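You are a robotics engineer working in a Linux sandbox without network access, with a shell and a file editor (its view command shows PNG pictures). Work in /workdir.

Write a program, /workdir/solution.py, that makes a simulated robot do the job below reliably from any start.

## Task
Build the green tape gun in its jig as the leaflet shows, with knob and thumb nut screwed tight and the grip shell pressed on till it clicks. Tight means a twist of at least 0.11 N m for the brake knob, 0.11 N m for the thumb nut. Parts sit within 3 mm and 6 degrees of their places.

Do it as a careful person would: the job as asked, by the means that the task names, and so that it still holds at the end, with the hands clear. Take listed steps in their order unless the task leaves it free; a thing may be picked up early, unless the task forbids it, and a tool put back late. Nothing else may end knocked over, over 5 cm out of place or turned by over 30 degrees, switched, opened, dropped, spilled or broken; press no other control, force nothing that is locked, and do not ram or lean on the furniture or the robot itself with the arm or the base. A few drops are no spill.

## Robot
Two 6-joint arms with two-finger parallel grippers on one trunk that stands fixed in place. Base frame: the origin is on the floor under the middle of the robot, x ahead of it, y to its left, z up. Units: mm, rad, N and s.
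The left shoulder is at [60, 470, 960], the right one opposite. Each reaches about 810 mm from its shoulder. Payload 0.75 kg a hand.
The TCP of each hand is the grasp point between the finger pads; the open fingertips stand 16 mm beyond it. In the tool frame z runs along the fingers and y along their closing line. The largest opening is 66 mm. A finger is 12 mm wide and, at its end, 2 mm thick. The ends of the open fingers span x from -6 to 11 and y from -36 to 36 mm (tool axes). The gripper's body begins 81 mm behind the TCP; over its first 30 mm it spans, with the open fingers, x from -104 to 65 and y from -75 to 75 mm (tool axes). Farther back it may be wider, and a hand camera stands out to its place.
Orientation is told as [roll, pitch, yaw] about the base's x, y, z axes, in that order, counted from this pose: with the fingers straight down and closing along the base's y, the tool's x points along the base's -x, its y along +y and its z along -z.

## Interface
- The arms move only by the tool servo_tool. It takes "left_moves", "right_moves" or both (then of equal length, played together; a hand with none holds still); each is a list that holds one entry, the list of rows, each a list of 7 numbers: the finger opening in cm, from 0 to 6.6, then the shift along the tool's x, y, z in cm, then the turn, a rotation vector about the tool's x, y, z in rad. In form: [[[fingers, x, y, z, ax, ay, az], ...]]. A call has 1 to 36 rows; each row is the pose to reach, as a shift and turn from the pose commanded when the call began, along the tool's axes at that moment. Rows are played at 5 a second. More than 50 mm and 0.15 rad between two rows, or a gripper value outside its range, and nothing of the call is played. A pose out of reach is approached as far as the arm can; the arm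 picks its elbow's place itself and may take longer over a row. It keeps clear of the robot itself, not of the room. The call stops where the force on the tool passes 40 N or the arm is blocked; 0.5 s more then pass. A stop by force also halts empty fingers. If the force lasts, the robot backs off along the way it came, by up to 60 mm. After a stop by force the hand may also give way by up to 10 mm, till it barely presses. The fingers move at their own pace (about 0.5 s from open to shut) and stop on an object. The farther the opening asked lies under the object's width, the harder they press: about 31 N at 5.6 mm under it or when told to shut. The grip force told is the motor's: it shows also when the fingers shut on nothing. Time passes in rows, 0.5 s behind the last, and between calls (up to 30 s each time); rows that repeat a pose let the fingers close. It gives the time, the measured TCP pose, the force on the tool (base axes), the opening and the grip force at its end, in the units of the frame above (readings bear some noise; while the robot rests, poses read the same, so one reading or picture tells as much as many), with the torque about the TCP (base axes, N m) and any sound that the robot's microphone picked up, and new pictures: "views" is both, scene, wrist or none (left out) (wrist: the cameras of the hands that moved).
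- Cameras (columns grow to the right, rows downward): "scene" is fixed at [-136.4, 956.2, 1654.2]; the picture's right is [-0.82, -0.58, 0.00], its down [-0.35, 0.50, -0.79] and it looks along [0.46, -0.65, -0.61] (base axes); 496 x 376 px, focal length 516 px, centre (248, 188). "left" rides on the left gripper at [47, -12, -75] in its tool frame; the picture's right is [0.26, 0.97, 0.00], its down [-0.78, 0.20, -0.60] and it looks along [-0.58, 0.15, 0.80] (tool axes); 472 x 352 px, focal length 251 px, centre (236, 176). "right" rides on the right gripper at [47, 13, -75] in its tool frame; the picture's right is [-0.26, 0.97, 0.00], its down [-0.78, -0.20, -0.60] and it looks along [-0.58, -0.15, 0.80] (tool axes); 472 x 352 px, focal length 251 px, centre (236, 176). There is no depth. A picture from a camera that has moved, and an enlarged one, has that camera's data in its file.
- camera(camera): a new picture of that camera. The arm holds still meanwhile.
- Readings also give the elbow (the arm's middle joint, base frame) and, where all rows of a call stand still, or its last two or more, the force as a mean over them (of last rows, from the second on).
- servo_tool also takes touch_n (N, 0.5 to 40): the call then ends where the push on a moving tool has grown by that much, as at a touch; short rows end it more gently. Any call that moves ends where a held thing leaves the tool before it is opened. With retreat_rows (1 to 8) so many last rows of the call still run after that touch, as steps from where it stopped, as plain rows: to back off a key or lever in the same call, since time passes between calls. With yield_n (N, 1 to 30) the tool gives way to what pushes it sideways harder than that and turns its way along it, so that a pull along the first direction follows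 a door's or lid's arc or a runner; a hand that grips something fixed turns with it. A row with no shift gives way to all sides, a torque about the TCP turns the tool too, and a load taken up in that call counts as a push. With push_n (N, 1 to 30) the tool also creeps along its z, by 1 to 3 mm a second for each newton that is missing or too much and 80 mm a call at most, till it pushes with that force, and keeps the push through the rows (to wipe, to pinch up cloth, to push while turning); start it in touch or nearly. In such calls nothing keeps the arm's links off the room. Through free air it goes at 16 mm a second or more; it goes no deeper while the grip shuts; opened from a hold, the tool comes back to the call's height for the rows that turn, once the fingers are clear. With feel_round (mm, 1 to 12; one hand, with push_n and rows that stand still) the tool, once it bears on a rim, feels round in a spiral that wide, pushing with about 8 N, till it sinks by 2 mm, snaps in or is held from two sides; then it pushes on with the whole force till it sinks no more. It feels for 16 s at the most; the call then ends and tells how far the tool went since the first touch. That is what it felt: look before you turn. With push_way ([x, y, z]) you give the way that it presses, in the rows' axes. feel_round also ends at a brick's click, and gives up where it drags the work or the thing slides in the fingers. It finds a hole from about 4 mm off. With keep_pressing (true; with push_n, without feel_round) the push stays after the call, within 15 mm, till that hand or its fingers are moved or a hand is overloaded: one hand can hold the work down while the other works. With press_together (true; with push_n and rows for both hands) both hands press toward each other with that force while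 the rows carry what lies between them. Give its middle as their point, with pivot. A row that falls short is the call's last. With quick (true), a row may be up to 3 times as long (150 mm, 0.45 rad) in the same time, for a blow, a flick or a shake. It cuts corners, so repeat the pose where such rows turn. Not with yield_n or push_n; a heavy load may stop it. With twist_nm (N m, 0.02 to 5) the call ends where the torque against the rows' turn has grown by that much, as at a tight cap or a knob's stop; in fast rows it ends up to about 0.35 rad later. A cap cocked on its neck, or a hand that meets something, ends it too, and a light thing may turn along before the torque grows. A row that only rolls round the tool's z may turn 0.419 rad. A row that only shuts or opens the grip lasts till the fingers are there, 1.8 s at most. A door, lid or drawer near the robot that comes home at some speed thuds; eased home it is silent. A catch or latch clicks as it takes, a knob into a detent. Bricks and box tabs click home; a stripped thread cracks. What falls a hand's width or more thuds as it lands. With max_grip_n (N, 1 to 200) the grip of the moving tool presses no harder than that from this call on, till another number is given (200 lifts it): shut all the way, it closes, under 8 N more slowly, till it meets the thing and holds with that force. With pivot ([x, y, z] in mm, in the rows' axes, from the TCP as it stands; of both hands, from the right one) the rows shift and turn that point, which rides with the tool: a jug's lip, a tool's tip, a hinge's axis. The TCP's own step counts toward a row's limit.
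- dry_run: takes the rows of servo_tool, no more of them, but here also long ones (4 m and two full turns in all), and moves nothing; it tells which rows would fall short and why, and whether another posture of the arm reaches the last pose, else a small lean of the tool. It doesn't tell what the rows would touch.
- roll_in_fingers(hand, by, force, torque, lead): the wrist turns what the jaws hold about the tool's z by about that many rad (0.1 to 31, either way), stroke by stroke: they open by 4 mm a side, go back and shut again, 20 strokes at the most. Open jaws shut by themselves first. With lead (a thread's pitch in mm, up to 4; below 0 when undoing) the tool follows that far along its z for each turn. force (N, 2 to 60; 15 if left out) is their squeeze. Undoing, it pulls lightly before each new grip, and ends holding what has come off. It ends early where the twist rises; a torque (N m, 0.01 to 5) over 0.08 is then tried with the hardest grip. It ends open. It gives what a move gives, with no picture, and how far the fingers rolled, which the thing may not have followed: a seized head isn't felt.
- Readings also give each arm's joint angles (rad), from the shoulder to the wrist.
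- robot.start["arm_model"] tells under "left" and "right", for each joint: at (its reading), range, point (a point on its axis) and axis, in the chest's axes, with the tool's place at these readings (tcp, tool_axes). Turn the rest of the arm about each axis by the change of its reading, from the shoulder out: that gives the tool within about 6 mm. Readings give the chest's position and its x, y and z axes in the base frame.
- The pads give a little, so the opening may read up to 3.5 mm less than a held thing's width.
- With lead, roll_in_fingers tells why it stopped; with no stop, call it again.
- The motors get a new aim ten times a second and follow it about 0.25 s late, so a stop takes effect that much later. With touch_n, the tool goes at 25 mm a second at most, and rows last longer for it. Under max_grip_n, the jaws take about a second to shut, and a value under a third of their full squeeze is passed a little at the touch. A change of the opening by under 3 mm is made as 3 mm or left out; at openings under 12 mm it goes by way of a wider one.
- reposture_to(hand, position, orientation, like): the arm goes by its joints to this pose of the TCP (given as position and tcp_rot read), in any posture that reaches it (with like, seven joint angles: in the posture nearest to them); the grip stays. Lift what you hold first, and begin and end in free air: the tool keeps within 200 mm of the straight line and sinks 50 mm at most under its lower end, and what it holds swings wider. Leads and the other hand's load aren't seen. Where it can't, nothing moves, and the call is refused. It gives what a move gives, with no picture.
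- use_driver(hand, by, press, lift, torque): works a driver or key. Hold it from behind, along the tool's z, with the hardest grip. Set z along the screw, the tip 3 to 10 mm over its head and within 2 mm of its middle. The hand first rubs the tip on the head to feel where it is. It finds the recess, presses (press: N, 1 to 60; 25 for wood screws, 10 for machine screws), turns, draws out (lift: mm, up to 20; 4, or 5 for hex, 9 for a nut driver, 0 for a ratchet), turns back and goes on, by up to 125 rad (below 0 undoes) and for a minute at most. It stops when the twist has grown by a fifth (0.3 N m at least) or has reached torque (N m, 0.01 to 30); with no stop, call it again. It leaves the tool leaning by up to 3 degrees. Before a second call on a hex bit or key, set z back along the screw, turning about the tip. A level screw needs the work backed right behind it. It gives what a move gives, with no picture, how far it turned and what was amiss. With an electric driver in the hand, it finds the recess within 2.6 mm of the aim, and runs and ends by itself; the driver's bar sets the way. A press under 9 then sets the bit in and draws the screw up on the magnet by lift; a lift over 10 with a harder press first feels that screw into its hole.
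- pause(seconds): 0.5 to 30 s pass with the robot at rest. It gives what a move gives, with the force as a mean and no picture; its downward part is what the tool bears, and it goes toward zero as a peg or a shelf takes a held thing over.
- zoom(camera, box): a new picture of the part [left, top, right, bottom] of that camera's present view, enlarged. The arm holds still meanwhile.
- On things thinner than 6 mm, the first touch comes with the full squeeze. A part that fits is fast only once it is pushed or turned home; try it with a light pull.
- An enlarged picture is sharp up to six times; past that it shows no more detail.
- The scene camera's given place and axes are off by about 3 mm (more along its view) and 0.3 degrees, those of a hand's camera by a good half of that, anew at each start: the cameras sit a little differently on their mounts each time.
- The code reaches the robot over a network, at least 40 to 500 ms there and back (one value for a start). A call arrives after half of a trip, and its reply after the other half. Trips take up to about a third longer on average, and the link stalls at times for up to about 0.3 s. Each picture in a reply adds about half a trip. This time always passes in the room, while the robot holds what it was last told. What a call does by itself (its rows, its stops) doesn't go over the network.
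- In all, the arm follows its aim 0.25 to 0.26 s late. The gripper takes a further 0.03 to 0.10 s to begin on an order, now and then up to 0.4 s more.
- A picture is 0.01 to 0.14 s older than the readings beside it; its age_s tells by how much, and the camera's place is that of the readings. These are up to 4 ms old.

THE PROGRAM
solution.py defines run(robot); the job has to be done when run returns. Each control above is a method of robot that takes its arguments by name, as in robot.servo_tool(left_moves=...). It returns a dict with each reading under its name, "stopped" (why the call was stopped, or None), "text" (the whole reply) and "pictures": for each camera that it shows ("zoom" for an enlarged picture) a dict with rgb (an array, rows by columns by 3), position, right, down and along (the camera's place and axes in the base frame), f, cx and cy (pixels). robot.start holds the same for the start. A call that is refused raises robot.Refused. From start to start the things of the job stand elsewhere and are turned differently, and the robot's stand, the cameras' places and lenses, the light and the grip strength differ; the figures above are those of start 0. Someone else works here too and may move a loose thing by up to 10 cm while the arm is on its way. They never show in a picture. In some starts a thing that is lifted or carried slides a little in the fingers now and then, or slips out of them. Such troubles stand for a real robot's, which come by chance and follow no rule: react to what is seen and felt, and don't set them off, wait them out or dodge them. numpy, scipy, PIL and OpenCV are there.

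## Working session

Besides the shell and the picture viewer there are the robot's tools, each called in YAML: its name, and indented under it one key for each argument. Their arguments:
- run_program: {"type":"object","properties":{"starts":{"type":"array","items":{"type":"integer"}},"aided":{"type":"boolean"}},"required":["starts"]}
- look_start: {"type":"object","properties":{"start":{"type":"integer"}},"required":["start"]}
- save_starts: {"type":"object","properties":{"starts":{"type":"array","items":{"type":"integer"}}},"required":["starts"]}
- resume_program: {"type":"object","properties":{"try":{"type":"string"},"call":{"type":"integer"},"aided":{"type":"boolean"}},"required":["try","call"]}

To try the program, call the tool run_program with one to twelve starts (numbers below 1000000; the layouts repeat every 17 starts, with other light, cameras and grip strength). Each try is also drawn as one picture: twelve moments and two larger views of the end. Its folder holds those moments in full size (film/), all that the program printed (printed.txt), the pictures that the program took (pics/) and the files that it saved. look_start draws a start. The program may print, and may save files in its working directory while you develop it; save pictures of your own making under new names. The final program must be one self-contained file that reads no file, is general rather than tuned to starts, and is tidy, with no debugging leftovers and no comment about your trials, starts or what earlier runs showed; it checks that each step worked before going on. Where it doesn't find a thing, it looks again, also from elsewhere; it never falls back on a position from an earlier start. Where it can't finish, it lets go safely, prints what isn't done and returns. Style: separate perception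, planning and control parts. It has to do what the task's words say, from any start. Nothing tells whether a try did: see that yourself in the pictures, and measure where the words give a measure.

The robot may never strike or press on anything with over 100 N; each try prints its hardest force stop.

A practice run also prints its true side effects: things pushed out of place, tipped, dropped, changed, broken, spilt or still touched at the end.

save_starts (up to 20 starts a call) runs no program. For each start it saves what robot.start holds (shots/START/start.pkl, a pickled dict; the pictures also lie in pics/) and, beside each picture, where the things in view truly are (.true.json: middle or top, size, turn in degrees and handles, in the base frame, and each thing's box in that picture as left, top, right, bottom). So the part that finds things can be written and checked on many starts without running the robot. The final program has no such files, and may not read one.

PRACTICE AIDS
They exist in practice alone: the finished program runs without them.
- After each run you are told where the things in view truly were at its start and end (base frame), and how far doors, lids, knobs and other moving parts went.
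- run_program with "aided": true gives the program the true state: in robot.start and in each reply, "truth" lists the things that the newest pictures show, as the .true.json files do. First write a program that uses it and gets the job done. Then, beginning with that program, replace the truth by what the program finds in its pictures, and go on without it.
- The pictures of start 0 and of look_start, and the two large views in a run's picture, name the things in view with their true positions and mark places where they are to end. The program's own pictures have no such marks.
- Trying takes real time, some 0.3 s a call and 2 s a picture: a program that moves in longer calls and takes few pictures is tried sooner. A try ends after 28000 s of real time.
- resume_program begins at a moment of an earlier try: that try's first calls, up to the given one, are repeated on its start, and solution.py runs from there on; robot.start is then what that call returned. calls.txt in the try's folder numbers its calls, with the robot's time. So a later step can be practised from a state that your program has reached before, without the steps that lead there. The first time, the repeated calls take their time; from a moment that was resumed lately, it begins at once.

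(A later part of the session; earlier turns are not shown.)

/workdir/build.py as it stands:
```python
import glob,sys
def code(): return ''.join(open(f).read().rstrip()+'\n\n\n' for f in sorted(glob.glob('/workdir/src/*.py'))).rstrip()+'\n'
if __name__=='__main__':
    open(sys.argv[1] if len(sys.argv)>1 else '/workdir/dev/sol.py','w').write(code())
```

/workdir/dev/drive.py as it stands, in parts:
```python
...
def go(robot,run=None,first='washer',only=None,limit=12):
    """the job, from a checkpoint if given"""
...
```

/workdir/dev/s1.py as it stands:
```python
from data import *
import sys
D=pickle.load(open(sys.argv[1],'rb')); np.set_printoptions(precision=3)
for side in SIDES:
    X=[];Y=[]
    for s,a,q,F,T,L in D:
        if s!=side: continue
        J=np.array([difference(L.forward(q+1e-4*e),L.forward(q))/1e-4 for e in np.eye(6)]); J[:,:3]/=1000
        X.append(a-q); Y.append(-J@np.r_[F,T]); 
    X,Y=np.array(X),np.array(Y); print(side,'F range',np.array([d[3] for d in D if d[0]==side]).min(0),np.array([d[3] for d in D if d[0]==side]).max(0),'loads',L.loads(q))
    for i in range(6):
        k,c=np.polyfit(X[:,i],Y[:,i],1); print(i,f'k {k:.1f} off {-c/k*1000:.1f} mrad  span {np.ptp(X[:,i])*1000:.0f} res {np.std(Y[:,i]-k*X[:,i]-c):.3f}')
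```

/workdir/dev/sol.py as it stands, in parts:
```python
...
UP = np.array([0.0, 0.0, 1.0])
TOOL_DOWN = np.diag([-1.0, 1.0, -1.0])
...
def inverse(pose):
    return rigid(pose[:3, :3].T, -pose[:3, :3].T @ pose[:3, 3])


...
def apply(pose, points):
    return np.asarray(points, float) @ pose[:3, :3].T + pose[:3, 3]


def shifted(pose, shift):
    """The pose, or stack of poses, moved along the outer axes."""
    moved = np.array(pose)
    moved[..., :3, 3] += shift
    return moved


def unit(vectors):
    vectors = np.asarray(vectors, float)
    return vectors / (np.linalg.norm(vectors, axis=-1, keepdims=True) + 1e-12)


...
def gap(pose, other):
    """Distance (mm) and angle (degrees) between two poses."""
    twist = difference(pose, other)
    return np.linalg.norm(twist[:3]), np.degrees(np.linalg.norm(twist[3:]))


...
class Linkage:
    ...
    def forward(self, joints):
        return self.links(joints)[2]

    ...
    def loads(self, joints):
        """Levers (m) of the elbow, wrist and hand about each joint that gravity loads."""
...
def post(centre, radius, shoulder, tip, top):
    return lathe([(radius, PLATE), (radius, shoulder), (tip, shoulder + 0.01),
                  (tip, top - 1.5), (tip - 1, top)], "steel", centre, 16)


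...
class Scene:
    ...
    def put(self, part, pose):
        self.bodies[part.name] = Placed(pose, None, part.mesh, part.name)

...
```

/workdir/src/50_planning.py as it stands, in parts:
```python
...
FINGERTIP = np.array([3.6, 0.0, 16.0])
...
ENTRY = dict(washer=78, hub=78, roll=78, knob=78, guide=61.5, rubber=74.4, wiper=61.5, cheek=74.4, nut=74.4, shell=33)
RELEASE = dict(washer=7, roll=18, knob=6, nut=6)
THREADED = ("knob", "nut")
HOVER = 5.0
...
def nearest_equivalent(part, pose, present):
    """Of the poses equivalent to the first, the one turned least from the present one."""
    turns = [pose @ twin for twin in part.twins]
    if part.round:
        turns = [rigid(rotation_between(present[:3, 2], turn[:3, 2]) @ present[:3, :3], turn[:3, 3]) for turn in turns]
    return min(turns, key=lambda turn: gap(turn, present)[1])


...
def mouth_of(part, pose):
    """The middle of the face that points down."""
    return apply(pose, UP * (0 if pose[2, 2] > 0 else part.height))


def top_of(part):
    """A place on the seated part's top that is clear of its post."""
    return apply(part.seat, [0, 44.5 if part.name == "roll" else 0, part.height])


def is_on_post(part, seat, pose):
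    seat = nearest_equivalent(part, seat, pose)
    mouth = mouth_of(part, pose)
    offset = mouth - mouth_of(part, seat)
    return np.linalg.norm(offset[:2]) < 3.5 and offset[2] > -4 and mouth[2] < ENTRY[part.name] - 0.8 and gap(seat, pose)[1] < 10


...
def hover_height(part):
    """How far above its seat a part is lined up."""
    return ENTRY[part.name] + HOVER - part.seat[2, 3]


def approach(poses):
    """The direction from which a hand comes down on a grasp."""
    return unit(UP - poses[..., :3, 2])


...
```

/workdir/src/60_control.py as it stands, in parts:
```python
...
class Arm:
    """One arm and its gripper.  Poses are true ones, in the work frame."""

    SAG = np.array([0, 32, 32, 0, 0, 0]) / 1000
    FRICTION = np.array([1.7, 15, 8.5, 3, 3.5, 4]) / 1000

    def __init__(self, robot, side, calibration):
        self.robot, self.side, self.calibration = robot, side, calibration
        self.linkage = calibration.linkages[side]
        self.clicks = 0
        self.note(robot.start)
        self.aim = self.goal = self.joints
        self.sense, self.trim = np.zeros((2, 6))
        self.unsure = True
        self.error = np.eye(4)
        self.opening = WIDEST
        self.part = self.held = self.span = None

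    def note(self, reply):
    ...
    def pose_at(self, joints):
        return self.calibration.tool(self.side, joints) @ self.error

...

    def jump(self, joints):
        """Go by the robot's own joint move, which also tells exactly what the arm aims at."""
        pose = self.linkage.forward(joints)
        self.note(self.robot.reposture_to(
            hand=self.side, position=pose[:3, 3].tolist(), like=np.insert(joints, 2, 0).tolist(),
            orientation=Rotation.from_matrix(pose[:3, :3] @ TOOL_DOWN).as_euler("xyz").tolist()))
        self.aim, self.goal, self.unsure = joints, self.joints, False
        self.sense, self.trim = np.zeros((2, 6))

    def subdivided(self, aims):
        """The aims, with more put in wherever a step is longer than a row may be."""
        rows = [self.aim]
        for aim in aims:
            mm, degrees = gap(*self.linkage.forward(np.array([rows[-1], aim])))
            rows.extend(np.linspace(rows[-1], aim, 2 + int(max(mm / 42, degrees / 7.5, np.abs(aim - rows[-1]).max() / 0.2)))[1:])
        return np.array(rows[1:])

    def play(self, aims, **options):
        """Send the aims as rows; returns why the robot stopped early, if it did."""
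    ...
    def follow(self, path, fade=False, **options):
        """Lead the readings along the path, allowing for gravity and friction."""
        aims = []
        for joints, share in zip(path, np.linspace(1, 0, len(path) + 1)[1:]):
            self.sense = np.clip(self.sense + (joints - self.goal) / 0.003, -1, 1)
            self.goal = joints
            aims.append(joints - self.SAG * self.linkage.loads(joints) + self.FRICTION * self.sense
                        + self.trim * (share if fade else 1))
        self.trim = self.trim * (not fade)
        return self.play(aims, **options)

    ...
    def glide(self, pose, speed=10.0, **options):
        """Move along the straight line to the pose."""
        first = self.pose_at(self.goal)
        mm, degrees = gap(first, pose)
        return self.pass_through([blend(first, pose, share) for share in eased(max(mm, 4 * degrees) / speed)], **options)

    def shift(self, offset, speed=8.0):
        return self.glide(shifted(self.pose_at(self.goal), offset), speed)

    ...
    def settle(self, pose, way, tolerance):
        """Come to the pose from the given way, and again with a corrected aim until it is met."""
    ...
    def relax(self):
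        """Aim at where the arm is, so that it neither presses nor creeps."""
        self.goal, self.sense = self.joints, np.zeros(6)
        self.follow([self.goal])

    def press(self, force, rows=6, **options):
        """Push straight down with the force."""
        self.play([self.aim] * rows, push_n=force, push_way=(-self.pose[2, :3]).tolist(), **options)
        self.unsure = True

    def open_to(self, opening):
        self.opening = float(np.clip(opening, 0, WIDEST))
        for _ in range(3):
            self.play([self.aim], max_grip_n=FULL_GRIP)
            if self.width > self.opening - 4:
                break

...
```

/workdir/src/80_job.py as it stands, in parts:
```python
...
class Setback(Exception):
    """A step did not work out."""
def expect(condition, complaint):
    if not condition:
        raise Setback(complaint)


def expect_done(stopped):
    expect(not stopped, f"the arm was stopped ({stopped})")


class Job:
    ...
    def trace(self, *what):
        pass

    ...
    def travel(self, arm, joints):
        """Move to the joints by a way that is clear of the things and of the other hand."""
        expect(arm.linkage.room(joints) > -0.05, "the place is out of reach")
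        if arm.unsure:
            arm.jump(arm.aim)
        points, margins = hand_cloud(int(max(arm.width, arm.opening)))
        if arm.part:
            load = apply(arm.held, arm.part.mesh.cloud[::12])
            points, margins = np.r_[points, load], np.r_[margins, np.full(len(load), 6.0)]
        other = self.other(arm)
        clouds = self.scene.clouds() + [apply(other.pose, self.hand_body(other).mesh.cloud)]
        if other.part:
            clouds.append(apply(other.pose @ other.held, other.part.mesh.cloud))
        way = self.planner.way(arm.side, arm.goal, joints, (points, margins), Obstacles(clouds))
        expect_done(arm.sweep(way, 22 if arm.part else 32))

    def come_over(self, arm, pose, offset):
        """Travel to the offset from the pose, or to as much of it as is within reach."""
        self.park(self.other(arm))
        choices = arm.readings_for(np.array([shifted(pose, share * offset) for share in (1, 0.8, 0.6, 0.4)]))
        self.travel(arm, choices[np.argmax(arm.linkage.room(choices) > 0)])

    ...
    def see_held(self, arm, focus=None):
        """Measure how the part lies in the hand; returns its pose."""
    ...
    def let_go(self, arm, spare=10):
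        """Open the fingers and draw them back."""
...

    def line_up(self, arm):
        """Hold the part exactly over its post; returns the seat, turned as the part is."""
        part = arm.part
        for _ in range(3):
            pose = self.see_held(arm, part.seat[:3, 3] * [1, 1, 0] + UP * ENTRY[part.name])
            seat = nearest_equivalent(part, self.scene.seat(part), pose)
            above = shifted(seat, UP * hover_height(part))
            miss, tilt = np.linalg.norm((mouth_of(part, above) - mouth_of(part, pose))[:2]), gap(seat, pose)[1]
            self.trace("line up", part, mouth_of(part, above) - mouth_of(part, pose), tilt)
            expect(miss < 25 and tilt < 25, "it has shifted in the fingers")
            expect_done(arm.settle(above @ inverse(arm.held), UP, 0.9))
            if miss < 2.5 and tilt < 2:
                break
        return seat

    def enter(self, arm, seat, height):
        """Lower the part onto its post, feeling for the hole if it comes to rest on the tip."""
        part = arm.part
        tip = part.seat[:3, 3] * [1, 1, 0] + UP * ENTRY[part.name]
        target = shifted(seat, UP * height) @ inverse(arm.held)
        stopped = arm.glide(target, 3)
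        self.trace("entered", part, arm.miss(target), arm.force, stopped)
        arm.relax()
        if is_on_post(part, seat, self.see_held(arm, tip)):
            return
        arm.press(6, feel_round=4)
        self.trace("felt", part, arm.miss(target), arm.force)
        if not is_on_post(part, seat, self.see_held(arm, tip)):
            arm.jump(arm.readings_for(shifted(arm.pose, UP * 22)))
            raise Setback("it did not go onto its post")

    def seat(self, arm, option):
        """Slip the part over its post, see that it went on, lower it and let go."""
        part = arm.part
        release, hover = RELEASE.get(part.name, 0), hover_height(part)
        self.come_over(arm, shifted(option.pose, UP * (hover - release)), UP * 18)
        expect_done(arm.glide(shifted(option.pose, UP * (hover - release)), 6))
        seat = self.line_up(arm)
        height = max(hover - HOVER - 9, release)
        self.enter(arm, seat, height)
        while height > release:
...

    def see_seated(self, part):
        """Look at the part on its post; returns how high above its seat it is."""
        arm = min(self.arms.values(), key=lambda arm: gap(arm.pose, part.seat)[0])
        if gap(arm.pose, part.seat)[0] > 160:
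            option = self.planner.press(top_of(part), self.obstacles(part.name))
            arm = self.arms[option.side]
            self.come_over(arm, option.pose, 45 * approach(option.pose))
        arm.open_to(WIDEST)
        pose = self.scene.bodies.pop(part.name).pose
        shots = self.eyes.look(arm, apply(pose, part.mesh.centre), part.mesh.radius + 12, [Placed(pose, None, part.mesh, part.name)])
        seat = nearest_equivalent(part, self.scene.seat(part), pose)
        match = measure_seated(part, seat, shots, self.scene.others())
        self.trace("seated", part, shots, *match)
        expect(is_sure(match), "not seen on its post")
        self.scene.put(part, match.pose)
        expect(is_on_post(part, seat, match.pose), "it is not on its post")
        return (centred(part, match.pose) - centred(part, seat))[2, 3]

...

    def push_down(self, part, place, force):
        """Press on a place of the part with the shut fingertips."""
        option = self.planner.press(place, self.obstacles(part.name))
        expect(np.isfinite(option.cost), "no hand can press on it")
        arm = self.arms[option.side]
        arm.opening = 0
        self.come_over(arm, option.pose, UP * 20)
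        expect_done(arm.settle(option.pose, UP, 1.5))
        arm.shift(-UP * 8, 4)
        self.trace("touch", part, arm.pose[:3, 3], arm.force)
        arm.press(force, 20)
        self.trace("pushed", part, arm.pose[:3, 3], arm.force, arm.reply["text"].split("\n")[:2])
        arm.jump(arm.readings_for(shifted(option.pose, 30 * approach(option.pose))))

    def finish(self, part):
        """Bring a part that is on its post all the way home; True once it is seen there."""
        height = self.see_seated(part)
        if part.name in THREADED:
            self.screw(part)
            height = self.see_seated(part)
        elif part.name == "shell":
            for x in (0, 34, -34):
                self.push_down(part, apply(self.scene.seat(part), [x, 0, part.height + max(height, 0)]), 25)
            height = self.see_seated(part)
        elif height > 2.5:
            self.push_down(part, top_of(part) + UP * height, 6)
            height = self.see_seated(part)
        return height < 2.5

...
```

resume_program:
  try: "017_start2"
  call: 115

```text
start 2: the program ran to its end; ended at 318 s after 39 calls; force stops 0; side effects: none; picture: runs/019_start2/film.png
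truly, at the start (base frame, mm): felt washer middle [430.0, 175.0, 765.0], turned -90.0 degrees; tape hub middle [337.0, 214.0, 778.0], turned 95.0 degrees; red tape roll middle [587.0, 321.0, 778.0], turned 81.0 degrees; rubber roller middle [487.0, -164.0, 780.0], turned -117.0 degrees; guide roller middle [442.0, -192.0, 780.0], turned -17.0 degrees; tape wiper middle [533.0, -386.0, 745.0], turned -5.0 degrees; cheek plate middle [530.0, -255.0, 765.0], turned -90.0 degrees; brake knob middle [590.0, 225.0, 762.0], turned -121.0 degrees; thumb nut middle [399.0, 14.0, 760.0], turned 11.0 degrees; grip shell middle [600.0, -255.0, 761.0], turned -90.0 degrees; tape gun board middle [505.0, 0.0, 757.0], turned -90.0 degrees; tape gun frame middle [514.0, -11.0, 793.0], turned -90.0 degrees
truly, at the end (base frame, mm): tape hub middle [550.0, 75.0, 791.0], turned -154.0 degrees; red tape roll middle [550.0, 75.0, 788.0], turned 58.0 degrees; rubber roller middle [487.0, -164.0, 780.0], turned -117.0 degrees; guide roller middle [442.0, -192.0, 780.0], turned -17.0 degrees; tape wiper middle [533.0, -386.0, 745.0], turned -5.0 degrees; cheek plate middle [530.0, -255.0, 765.0], turned -90.0 degrees; brake knob middle [590.0, 225.0, 762.0], turned -121.0 degrees; thumb nut middle [399.0, 14.0, 760.0], turned 11.0 degrees; grip shell middle [600.0, -255.0, 761.0], turned -90.0 degrees; tape gun board middle [505.0, 0.0, 757.0], turned -90.0 degrees; tape gun frame middle [514.0, -11.0, 793.0], turned -90.0 degrees; tape gun leaflet middle [768.0, -9.0, 873.0], turned -87.0 degrees; orange tape gun middle [758.0, -373.0, 782.0], turned 1.0 degrees
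truly, parts that move: orange gun brake knob turns from 0 (shut) to 180 (open) degrees: 0 at the start, 0 to 0 on the way, 0 at the end
```

```bash
cd /workdir/dev && python3 s1.py ../runs/019_start2/stiff.pkl
```

```text
left F range [-10.6  -5.2   6.5] [ 6.4  8.3 18.3] loads [ 0.     0.562  0.242 -0.012  0.02   0.   ]
0 k 61.9 off -2.4 mrad  span 20 res 0.264
1 k 269.3 off -11.4 mrad  span 19 res 0.550
2 k 263.5 off -6.2 mrad  span 26 res 0.849
3 k 11.8 off -26.4 mrad  span 40 res 0.207
4 k 75.4 off -0.3 mrad  span 31 res 0.414
5 k 3.1 off -9.5 mrad  span 37 res 0.041
right F range [-12.4 -13.6   1.7] [ 4.3  5.5 30.6] loads [ 0.     0.562  0.242 -0.012  0.02   0.   ]
0 k 86.8 off -0.7 mrad  span 29 res 0.280
1 k 312.8 off -10.6 mrad  span 37 res 1.057
2 k 227.3 off -6.9 mrad  span 19 res 1.052
3 k 12.8 off 11.4 mrad  span 43 res 0.139
4 k 69.4 off 2.7 mrad  span 43 res 0.295
5 k 2.5 off 5.8 mrad  span 36 res 0.052
```

```bash
cd /workdir && python3 - <<'EOF'
p='src/60_control.py'; s=open(p).read()
s=s.replace('''    FRICTION = np.array([1.7, 15, 8.5, 3, 3.5, 4]) / 1000
''','''    FRICTION = np.array([1.7, 15, 8.5, 3, 3.5, 4]) / 1000
    STIFFNESS = np.array([75, 280, 250, 70, 70, 70])
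''')
a=s.index('    def jump(self'); b=s.index('    def subdivided')
s=s[:a]+'''    def jump(self, joints):
        """Go by the robot's own joint move, which also tells exactly what the arm aims at."""
        aim = joints - self.SAG * self.linkage.loads(joints)
        pose = self.linkage.forward(aim)
        self.unsure = False
        self.note(self.robot.reposture_to(
            hand=self.side, position=pose[:3, 3].tolist(), like=np.insert(aim, 2, 0).tolist(),
            orientation=Rotation.from_matrix(pose[:3, :3] @ TOOL_DOWN).as_euler("xyz").tolist()))
        self.aim, self.goal = aim, self.joints
        self.sense, self.trim = np.zeros((2, 6))

'''+s[b:]
s=s.replace('''                self.aim = self.goal = self.joints
                self.trim = self.SAG * self.linkage.loads(self.joints) - self.FRICTION * self.sense
                self.unsure = True
''','''                self.aim = self.goal = self.joints
                self.unsure = True
''')
s=s.replace('''        aims = []
        for joints, share''','''        if self.unsure:
            self.jump(self.joints)
        aims = []
        for joints, share''')
a=s.index('    def press(self'); b=s.index('    def open_to')
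s=s[:a]+'''    def give(self, force):
        """How far the joints give under a force that pushes the fingertips up."""
        tips = self.linkage.forward(self.joints + np.r_[np.zeros((1, 6)), 1e-3 * np.eye(6)]) @ np.r_[FINGERTIP, 1]
        return force * (tips[1:, 2] - tips[0, 2]) / self.STIFFNESS

    def lean(self):
        """The level direction in which a part skids when the hand is merely lowered onto something."""
        moved = self.pose_at(self.joints + self.give(1.0)) - self.pose
        return unit((moved @ np.r_[FINGERTIP, 1])[:3] * [1, 1, 0])

    def bear(self, force):
        """Press straight down on what is under the hand with about so many newtons."""
        return self.follow(np.linspace(self.goal, self.joints - self.give(force), 5)[[1, 2, 3, 4, 4]])

    def feel_for_hole(self):
        self.play([self.aim] * 6, push_n=6, push_way=(-self.pose[2, :3]).tolist(), feel_round=4)
        self.goal, self.unsure = self.joints, True

'''+s[b:]
open(p,'w').write(s)

p='src/80_job.py'; s=open(p).read()
s=s.replace('''        if arm.unsure:
            arm.jump(arm.aim)
        points, margins''','''        points, margins''').replace('''            if arm.unsure:
                arm.jump(arm.aim)
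''','')
a=s.index('    def line_up(self'); b=s.index('    def see_seated')
s=s[:a]+'''    def line_up(self, arm):
        """Hold the part over its post, a shade against the way it would skid; returns the seat, turned as the part is."""
        part = arm.part
        for _ in range(3):
            pose = self.see_held(arm, tip_of(part))
            seat = nearest_equivalent(part, self.scene.seat(part), pose)
            above = shifted(seat, UP * hover_height(part) - 0.5 * arm.lean())
            miss, tilt = np.linalg.norm((mouth_of(part, above) - mouth_of(part, pose))[:2]), gap(seat, pose)[1]
            self.trace("line up", part, mouth_of(part, above) - mouth_of(part, pose), tilt)
            expect(miss < 25 and tilt < 25, "it has shifted in the fingers")
            expect_done(arm.settle(above @ inverse(arm.held), UP, 0.8))
            if miss < 2.5 and tilt < 2:
                break
        return seat

    def lower(self, arm, seat, enough):
        """Lower the part to the pose; if it stays above the height that is enough, press until it sinks."""
        def sunk():
            return mouth_of(arm.part, arm.pose @ arm.held)[2] < enough

        arm.glide(seat @ inverse(arm.held), 4)
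        for force in (0, 3, 6, 9):
            if force:
                arm.bear(force)
            self.trace("lower", arm.part, force, mouth_of(arm.part, arm.pose @ arm.held) - mouth_of(arm.part, seat), arm.force)
            if sunk() and not force:
                return True
            if sunk() or force in (0, 9):
                arm.relax()
            if sunk():
                return True
        return False

    def seat(self, arm, option):
        """Slip the part over its post, see that it went on, lower it and let go."""
        part = arm.part
        release, hover = RELEASE.get(part.name, 0), hover_height(part)
        self.come_over(arm, shifted(option.pose, UP * (hover - release)), UP * 18)
        expect_done(arm.glide(shifted(option.pose, UP * (hover - release)), 6))
        seat = self.line_up(arm)
        height = max(hover - HOVER - 5, release)
        self.lower(arm, shifted(seat, UP * height - 0.5 * arm.lean()), ENTRY[part.name] - 2.3)
        if not is_on_post(part, seat, self.see_held(arm, tip_of(part))):
            arm.feel_for_hole()
            if not is_on_post(part, seat, self.see_held(arm, tip_of(part))):
                arm.shift(UP * 16)
                raise Setback("it did not go onto its post")
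        seat = nearest_equivalent(part, self.scene.seat(part), seat)
        while height > release:
            height = max(height - 9, release)
            if not self.lower(arm, shifted(seat, UP * height), part.seat[2, 3] + height + 3.5):
                break
        self.let_go(arm)
        self.scene.put(part, shifted(seat, UP * (release if part.name in THREADED else 0)))

'''+s[b:]
a=s.index('        arm.shift(-UP * 8, 4)'); b=s.index('    def finish(self')
s=s[:a]+'''        arm.shift(-UP * 10, 4)
        arm.relax()
        clicks = arm.clicks
        self.trace("touch", part, apply(arm.pose, FINGERTIP) - place, arm.force)
        for force in forces:
            stopped = arm.bear(force)
            self.trace("pushed", part, force, apply(arm.pose, FINGERTIP) - place, arm.force)
            if stopped or arm.clicks > clicks:
                break
        arm.relax()
        arm.glide(shifted(option.pose, 30 * approach(option.pose)))
        return arm.clicks > clicks

'''+s[b:]
s=s.replace("def push_down(self, part, place, force):","def push_down(self, part, place, forces):")
s=s.replace("part.height + max(height, 0)]), 25)","part.height + max(height, 0)]), range(4, 34, 4))").replace("top_of(part) + UP * height, 6)","top_of(part) + UP * height, (3, 6))")
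open(p,'w').write(s)
p='src/50_planning.py'; s=open(p).read()
s=s.replace("ENTRY[part.name] - 0.8","ENTRY[part.name] - 1.9").replace('''def top_of(part):''','''def tip_of(part):
    """Where the part meets its post."""
    return np.r_[part.seat[:2, 3], ENTRY[part.name]]


def top_of(part):''')
open(p,'w').write(s)
EOF
python3 build.py; cat > solution.py <<'EOF'
import sys; sys.path.insert(0,'/workdir/dev')
from drive import *
def run(robot): go(robot,'017_start2','knob',limit=6)
EOF
cat > tr.sh <<'EOF'
#!/bin/bash
# tr.sh run [from-pattern] [lines] [exclude]
f=$(ls -d /workdir/runs/$1* | head -1)/trace.txt
sed -n "/${2:-.}/,\$p" $f | grep -v "${4:-stroke\|turned\|found}" | cut -c1-${W:-170} | head -${3:-60}
EOF
chmod +x tr.sh
```

```text
(no output)
```

resume_program:
  try: "017_start2"
  call: 115
  aided: true

```text
start 2: the program ran to its end; ended at 1187 s after 369 calls; force stops 0; side effects: none; picture: runs/020_start2/film.png
truly, at the start (base frame, mm): felt washer middle [430.0, 175.0, 765.0], turned -90.0 degrees; tape hub middle [337.0, 214.0, 778.0], turned 95.0 degrees; red tape roll middle [587.0, 321.0, 778.0], turned 81.0 degrees; rubber roller middle [487.0, -164.0, 780.0], turned -117.0 degrees; guide roller middle [442.0, -192.0, 780.0], turned -17.0 degrees; tape wiper middle [533.0, -386.0, 745.0], turned -5.0 degrees; cheek plate middle [530.0, -255.0, 765.0], turned -90.0 degrees; brake knob middle [590.0, 225.0, 762.0], turned -121.0 degrees; thumb nut middle [399.0, 14.0, 760.0], turned 11.0 degrees; grip shell middle [600.0, -255.0, 761.0], turned -90.0 degrees; tape gun board middle [505.0, 0.0, 757.0], turned -90.0 degrees; tape gun frame middle [514.0, -11.0, 793.0], turned -90.0 degrees
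truly, at the end (base frame, mm): tape hub middle [552.0, 74.0, 791.0], turned -154.0 degrees; red tape roll middle [552.0, 74.0, 788.0], turned 57.0 degrees; rubber roller middle [473.0, 24.0, 783.0], turned -14.0 degrees; guide roller middle [489.0, -6.0, 783.0], turned 58.0 degrees; tape wiper middle [448.0, 72.0, 783.0], turned -63.0 degrees; cheek plate middle [530.0, -255.0, 765.0], turned -90.0 degrees; brake knob middle [551.0, 74.0, 830.0], turned -177.0 degrees; thumb nut middle [400.0, 14.0, 760.0], turned 11.0 degrees; grip shell middle [600.0, -255.0, 761.0], turned -90.0 degrees; tape gun board middle [506.0, 0.0, 757.0], turned -90.0 degrees; tape gun frame middle [514.0, -12.0, 793.0], turned -90.0 degrees; tape gun leaflet middle [768.0, -9.0, 873.0], turned -87.0 degrees; orange gun brake knob middle [721.0, -464.0, 823.0], turned to 0.0 degrees (shut 0.0, open 180.0)
truly, parts that move: orange gun brake knob turns from 0 (shut) to 180 (open) degrees: 0 at the start, 0 to 0 on the way, 0 at the end; orange gun hub turns from 0 (shut) to 360 (open) degrees: -0 at the start, -0 to -0 on the way, -0 at the end; orange gun tape guide turns from 0 (shut) to 38 (open) degrees: -0.2 at the start, -0.2 to -0.2 on the way, -0.2 at the end; orange gun roller turns from 0 (shut) to 360 (open) degrees: -0 at the start, -0 to -0 on the way, -0 at the end; orange gun wiper turns from -20 (shut) to 50 (open) degrees: 0 at the start, 0 to 0 on the way, 0 at the end
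wiper: the fingers missed it
wiper: it did not go onto its post
LEFT ['wiper', 'cheek', 'nut', 'shell'] calls 484 cpu 45
```

```bash
cd /workdir; ./tr.sh 020 "line up knob" 75; grep "stroke\|turned" runs/020*/trace.txt | sed -n '1,6p;40,54p' | cut -c1-130
```

```text
[132 274s] line up knob [0.7 0.  2.2] 1.0
[136 284s] lower knob 0 [ 0.6 -0.4  3.1] [-1.6  1.4  5.7]
[139 285s] held knob v20 sup 0.83 sc 7.9 [45.4 76.1 83.1] tilt 1 ([46, 75, 82], 0, -162) cam [0.3 0.2] in [ 5.3 -0.1 11. ] w 28.9
[145 292s] seated knob v21 sup 0.82 sc 10.4 [45.2 76.3 83.5] tilt 0 ([46, 75, 82], 0, -162) cam [0.9 0.2]
[324 861s] seated knob v22 sup 0.81 sc 9.5 [44.5 76.8 77.2] tilt 0 ([46, 75, 76], 0, -176) cam [1.  0.2]
== checkpoint guide call 324 cpu 13
[328 879s] lying guide v23 sup 0.75 sc 5.4 [ -62.1 -192.2   25.3] tilt 1 ([-63, -192, 26], 0, -17) cam [0.8 0.4]
[331 886s] at grasp guide right [1.5 0.6 1.3]
[333 889s] shut guide 13.1 14
[336 891s] held guide v24 sup 0.76 sc 3.4 [ -60.5 -194.3   64.2] tilt 1 ([-62, -193, 66], 1, -17) cam [0.9 0.3] in [ 8.9 -0.2 22.4] w 13.0
[336 891s] move guide right seat
[340 901s] held guide v25 sup 0.80 sc 3.0 [-21.1  -8.3  90.7] tilt 2 ([-19, -7, 88], 2, 59) cam [0.6 0.4] in [12.   0.2 19.7] w 12.9
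[340 901s] line up guide [3.9 2.5 1.6] 1.6
[345 909s] held guide v26 sup 0.78 sc 2.6 [-17.6  -6.2  91.5] tilt 1 ([-15, -4, 88], 3, 59) cam [1.1 0.5] in [12.3  0.2 18.8] w 12.9
[345 909s] line up guide [0.9 0.3 0.8] 0.6
[349 918s] lower guide 0 [0.8 1.3 3.7] [-0.9 -0.8  6.6]
[351 921s] lower guide 3 [-1.4 -0.7 -0.9] [0.3 0.7 3.3]
[354 922s] held guide v27 sup 0.81 sc 3.1 [-17.3  -5.7  82.7] tilt 3 ([-15, -5, 80], 6, 59) cam [1.1 0.4] in [12.4  0.2 19.4] w 12.9
[355 926s] lower guide 0 [-1.1 -1.  -2.8] [ 4.4  5.3 -1.6]
[356 928s] lower guide 0 [-1.2 -0.9  0.4] [-2.9 -3.2  5.3]
[357 930s] lower guide 0 [-0.4 -0.4  7.7] [-7.4 -8.9 11.8]
[359 932s] lower guide 3 [-1.  -1.   6.8] [0.6 0.9 4.9]
[360 934s] lower guide 6 [-4.  -3.8 -0.9] [5.  5.1 2.5]
[362 937s] lower guide 0 [-2.7 -1.2 -0.1] [-9.4 -8.9  5.1]
[363 939s] lower guide 0 [-2.4 -1.1  0.8] [-7.5 -8.7  5.8]
[364 941s] lower guide 0 [-2.3 -0.9  2.1] [-12.8 -12.8  12.7]
[370 948s] seated guide v28 sup 0.79 sc 4.1 [-17.1  -5.5  30.2] tilt 1 ([-17, -5, 29], 0, 58) cam [0.6 0.2]
== checkpoint rubber call 370 cpu 25
[373 958s] lying rubber v29 sup 0.77 sc 10.3 [ -17.3 -164.1   25. ] tilt 0 ([-19, -164, 26], 0, -117) cam [0.9 0.2]
[375 962s] at grasp rubber right [ 0.8 -0.6  1.6]
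[377 965s] shut rubber 29.2 30
[380 968s] held rubber v30 sup 0.76 sc 7.6 [ -18.5 -164.1   63.8] tilt 2 ([-19, -164, 64], 2, -117) cam [0.2 0.2] in [ 9.3 -0.4 19.9] w 29.2
[380 968s] move rubber right seat
[384 979s] held rubber v31 sup 0.82 sc 8.4 [-32.5  26.  102.5] tilt 1 ([-33, 25, 102], 1, -14) cam [2.  0.1] in [ 9.1 -0.4 20.5] w 29.2
[384 979s] line up rubber [0.1 0.  2.7] 0.7
[388 988s] lower rubber 0 [0.3 0.2 1.1] [ 0.2 -0.2  1.2]
[390 988s] held rubber v32 sup 0.80 sc 8.1 [-32.2  26.2  96.8] tilt 0 ([-33, 25, 97], 0, -14) cam [1.5 0.2] in [ 9.2 -0.4 20.4] w 29.2
[391 992s] lower rubber 0 [-0.2 -0.1 -0.4] [-6.3 -5.6  0.6]
[392 993s] lower rubber 0 [0.4 0.6 1.1] [0.1 0.6 1.3]
[393 995s] lower rubber 0 [0.2 1.  1.2] [1.6 1.1 1.1]
[394 997s] lower rubber 0 [0.1 1.1 1.9] [0.3 0.2 1.9]
[395 999s] lower rubber 0 [0.1 1.1 1.5] [-0.4  0.9  1.9]
[396 1001s] lower rubber 0 [-0.3  0.3  1.4] [-0.4  1.1  1.5]
[397 1003s] lower rubber 0 [-0.3  0.2  0.3] [-1.5 -2.3  1.3]
[398 1004s] lower rubber 0 [-0.4  0.1  0.2] [-1.4 -0.8  1.3]
[404 1011s] seated rubber v33 sup 0.75 sc 7.1 [-31.9  25.9  28.5] tilt 0 ([-33, 25, 29], 0, -14) cam [1.2 0.1]
== checkpoint wiper call 404 cpu 31
[407 1020s] lying wiper v34 sup 0.86 sc 8.6 [  26.9 -387.8   -6.2] tilt 90 ([27, -386, -9], 90, -5) cam [2.6 0.3]
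[409 1025s] at grasp wiper right [-3.6 -1.7 -2.2]
[411 1028s] shut wiper 0.0 13.8
!! wiper: the fingers missed it
[416 1038s] lying wiper v35 sup 0.79 sc 10.1 [  39.  -387.5   -6.7] tilt 91 ([39, -388, -9], 90, -4) cam [2.4 0.9]
[419 1044s] lying wiper v36 sup 0.85 sc 9.5 [  39.2 -387.5   -6.9] tilt 91 ([39, -388, -9], 90, -4) cam [1.7 0.8]
[421 1049s] at grasp wiper right [ 0.7 -0.3  0.9]
[423 1052s] shut wiper 51.3 51.5
[426 1054s] held wiper v37 sup 0.76 sc 8.4 [  41.2 -387.7   30.6] tilt 91 ([40, -388, 31], 90, -4) cam [1.1 0.5] in [20.1  0.3 19.3] w 51.3
[426 1054s] move wiper right hand over
[432 1072s] offered wiper v38 sup 0.85 sc 4.5 [-40.3  23.1 180.1] tilt 69 ([-41, 22, 179], 111, -68) cam [2.  0.2] in [20.1  0.3 19.3] w 51.3
[437 1084s] at grasp wiper left [ 7.5  6.5 -1.8]
[439 1086s] shut wiper 14.8 13.8
[443 1096s] held wiper v39 sup 0.67 sc 2.8 [-39.2  20.1 182.1] tilt 68 ([-39, 2, 189], 113, -73) cam [2.5 0.4] in [22.8 -1.9  2.1] w 14.8
[443 1096s] move wiper left seat
[447 1111s] held wiper v40 sup 0.75 sc 3.0 [-55.1  70.1  93. ] tilt 179 ([-51, 62, 85], 2, -64) cam [0.8 0.5] in [23.2 -1.5  2.5] w 13.3
[447 1111s] line up wiper [-2.2  3.9 -1.1] 1.6
[452 1120s] held wiper v41 sup 0.75 sc 3.9 [-57.   74.   92.2] tilt 179 ([-52, 66, 85], 0, -63) cam [0.6 0.3] in [23.8 -1.6  3. ] w 13.3
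[452 1120s] line up wiper [-0.2 -1.2  0.5] 1.4
[454 1124s] lower wiper 0 [ 1.4 -2.7  8.6] [ 2.6 -2.3 12.6]
[456 1127s] lower wiper 3 [ 1.2 -2.5  8.3] [0.1 0.4 8.4]
[457 1129s] lower wiper 6 [ 1.1 -1.7  7.7] [ 1.  -1.1 11.9]
[458 1131s] lower wiper 9 [-0.5  1.2  1.6] [ 0.3 -0.5  9.5]
[460 1132s] held wiper v42 sup 0.78 sc 3.4 [-54.2  70.4  84.6] tilt 175 ([-52, 66, 85], 3, -64) cam [0.3 0.2] in [19.5 -0.6  7.1] w 13.4
   <461 servo_tool> the left tool went since the first touch: [0.0, 0.3, -6.3]
[463 1152s] held wiper v43 sup 0.81 sc 3.4 [-49.3  66.   79.9] tilt 177 ([-50, 65, 79], 2, -65) cam [0.3 0.2] in [10.5 -0.1  5.7] w 13.4
!! wiper: it did not go onto its post
[465 1156s] move wiper left seat
[153 309s] stroke knob [-0.4  0.8 -1.1] False 0.0
[154 316s] turned knob 115.3 [-8.   4.5  1.1]
[159 328s] stroke knob [ 0.2  0.4 -3. ] False 115.3
[160 336s] turned knob 114.7 [-7.6  4.1  0.8]
[165 348s] stroke knob [ 0.2  0.6 -1.6] False 230.0
[166 356s] turned knob 115.0 [-9.2  6.1  0.9]
[270 708s] turned knob 113.6 [-7.7  2.9  0.2]
[275 720s] stroke knob [0.7 1.  0. ] False 2274.4
[276 730s] turned knob 114.3 [-6.8  2.6  0. ]
[281 742s] stroke knob [ 1.2  1.1 -0.3] True 2388.7
[282 749s] turned knob 47.4 [-0.6  0.5 -0.6] stopped in row 18 (left hand): the torque grew by the amount asked; th
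[288 758s] stroke knob [0.9 1.  0.2] True 2436.1
[290 772s] turned knob 114.1 [-7.7  3.   1.2]
[295 783s] stroke knob [ 0.9  0.8 -0.4] True 2550.1
[297 799s] turned knob 113.7 [-7.7  2.5  0.5]
[302 810s] stroke knob [2.1 2.  0.6] True 2663.8
[304 825s] turned knob 113.7 [-7.9  3.3  1.6]
[309 836s] stroke knob [ 1.4  1.4 -0.1] True 2777.5
[310 840s] turned knob 14.1 [-0.5  1.6  0.1] stopped in row 7 (left hand): the torque grew by the amount asked; the
[316 848s] stroke knob [ 0.   0.9 -1.9] True 2791.6
[317 849s] turned knob 1.4 [-4.3  5.6  0.4] stopped in row 3 (left hand): the torque grew by the amount asked; the
```

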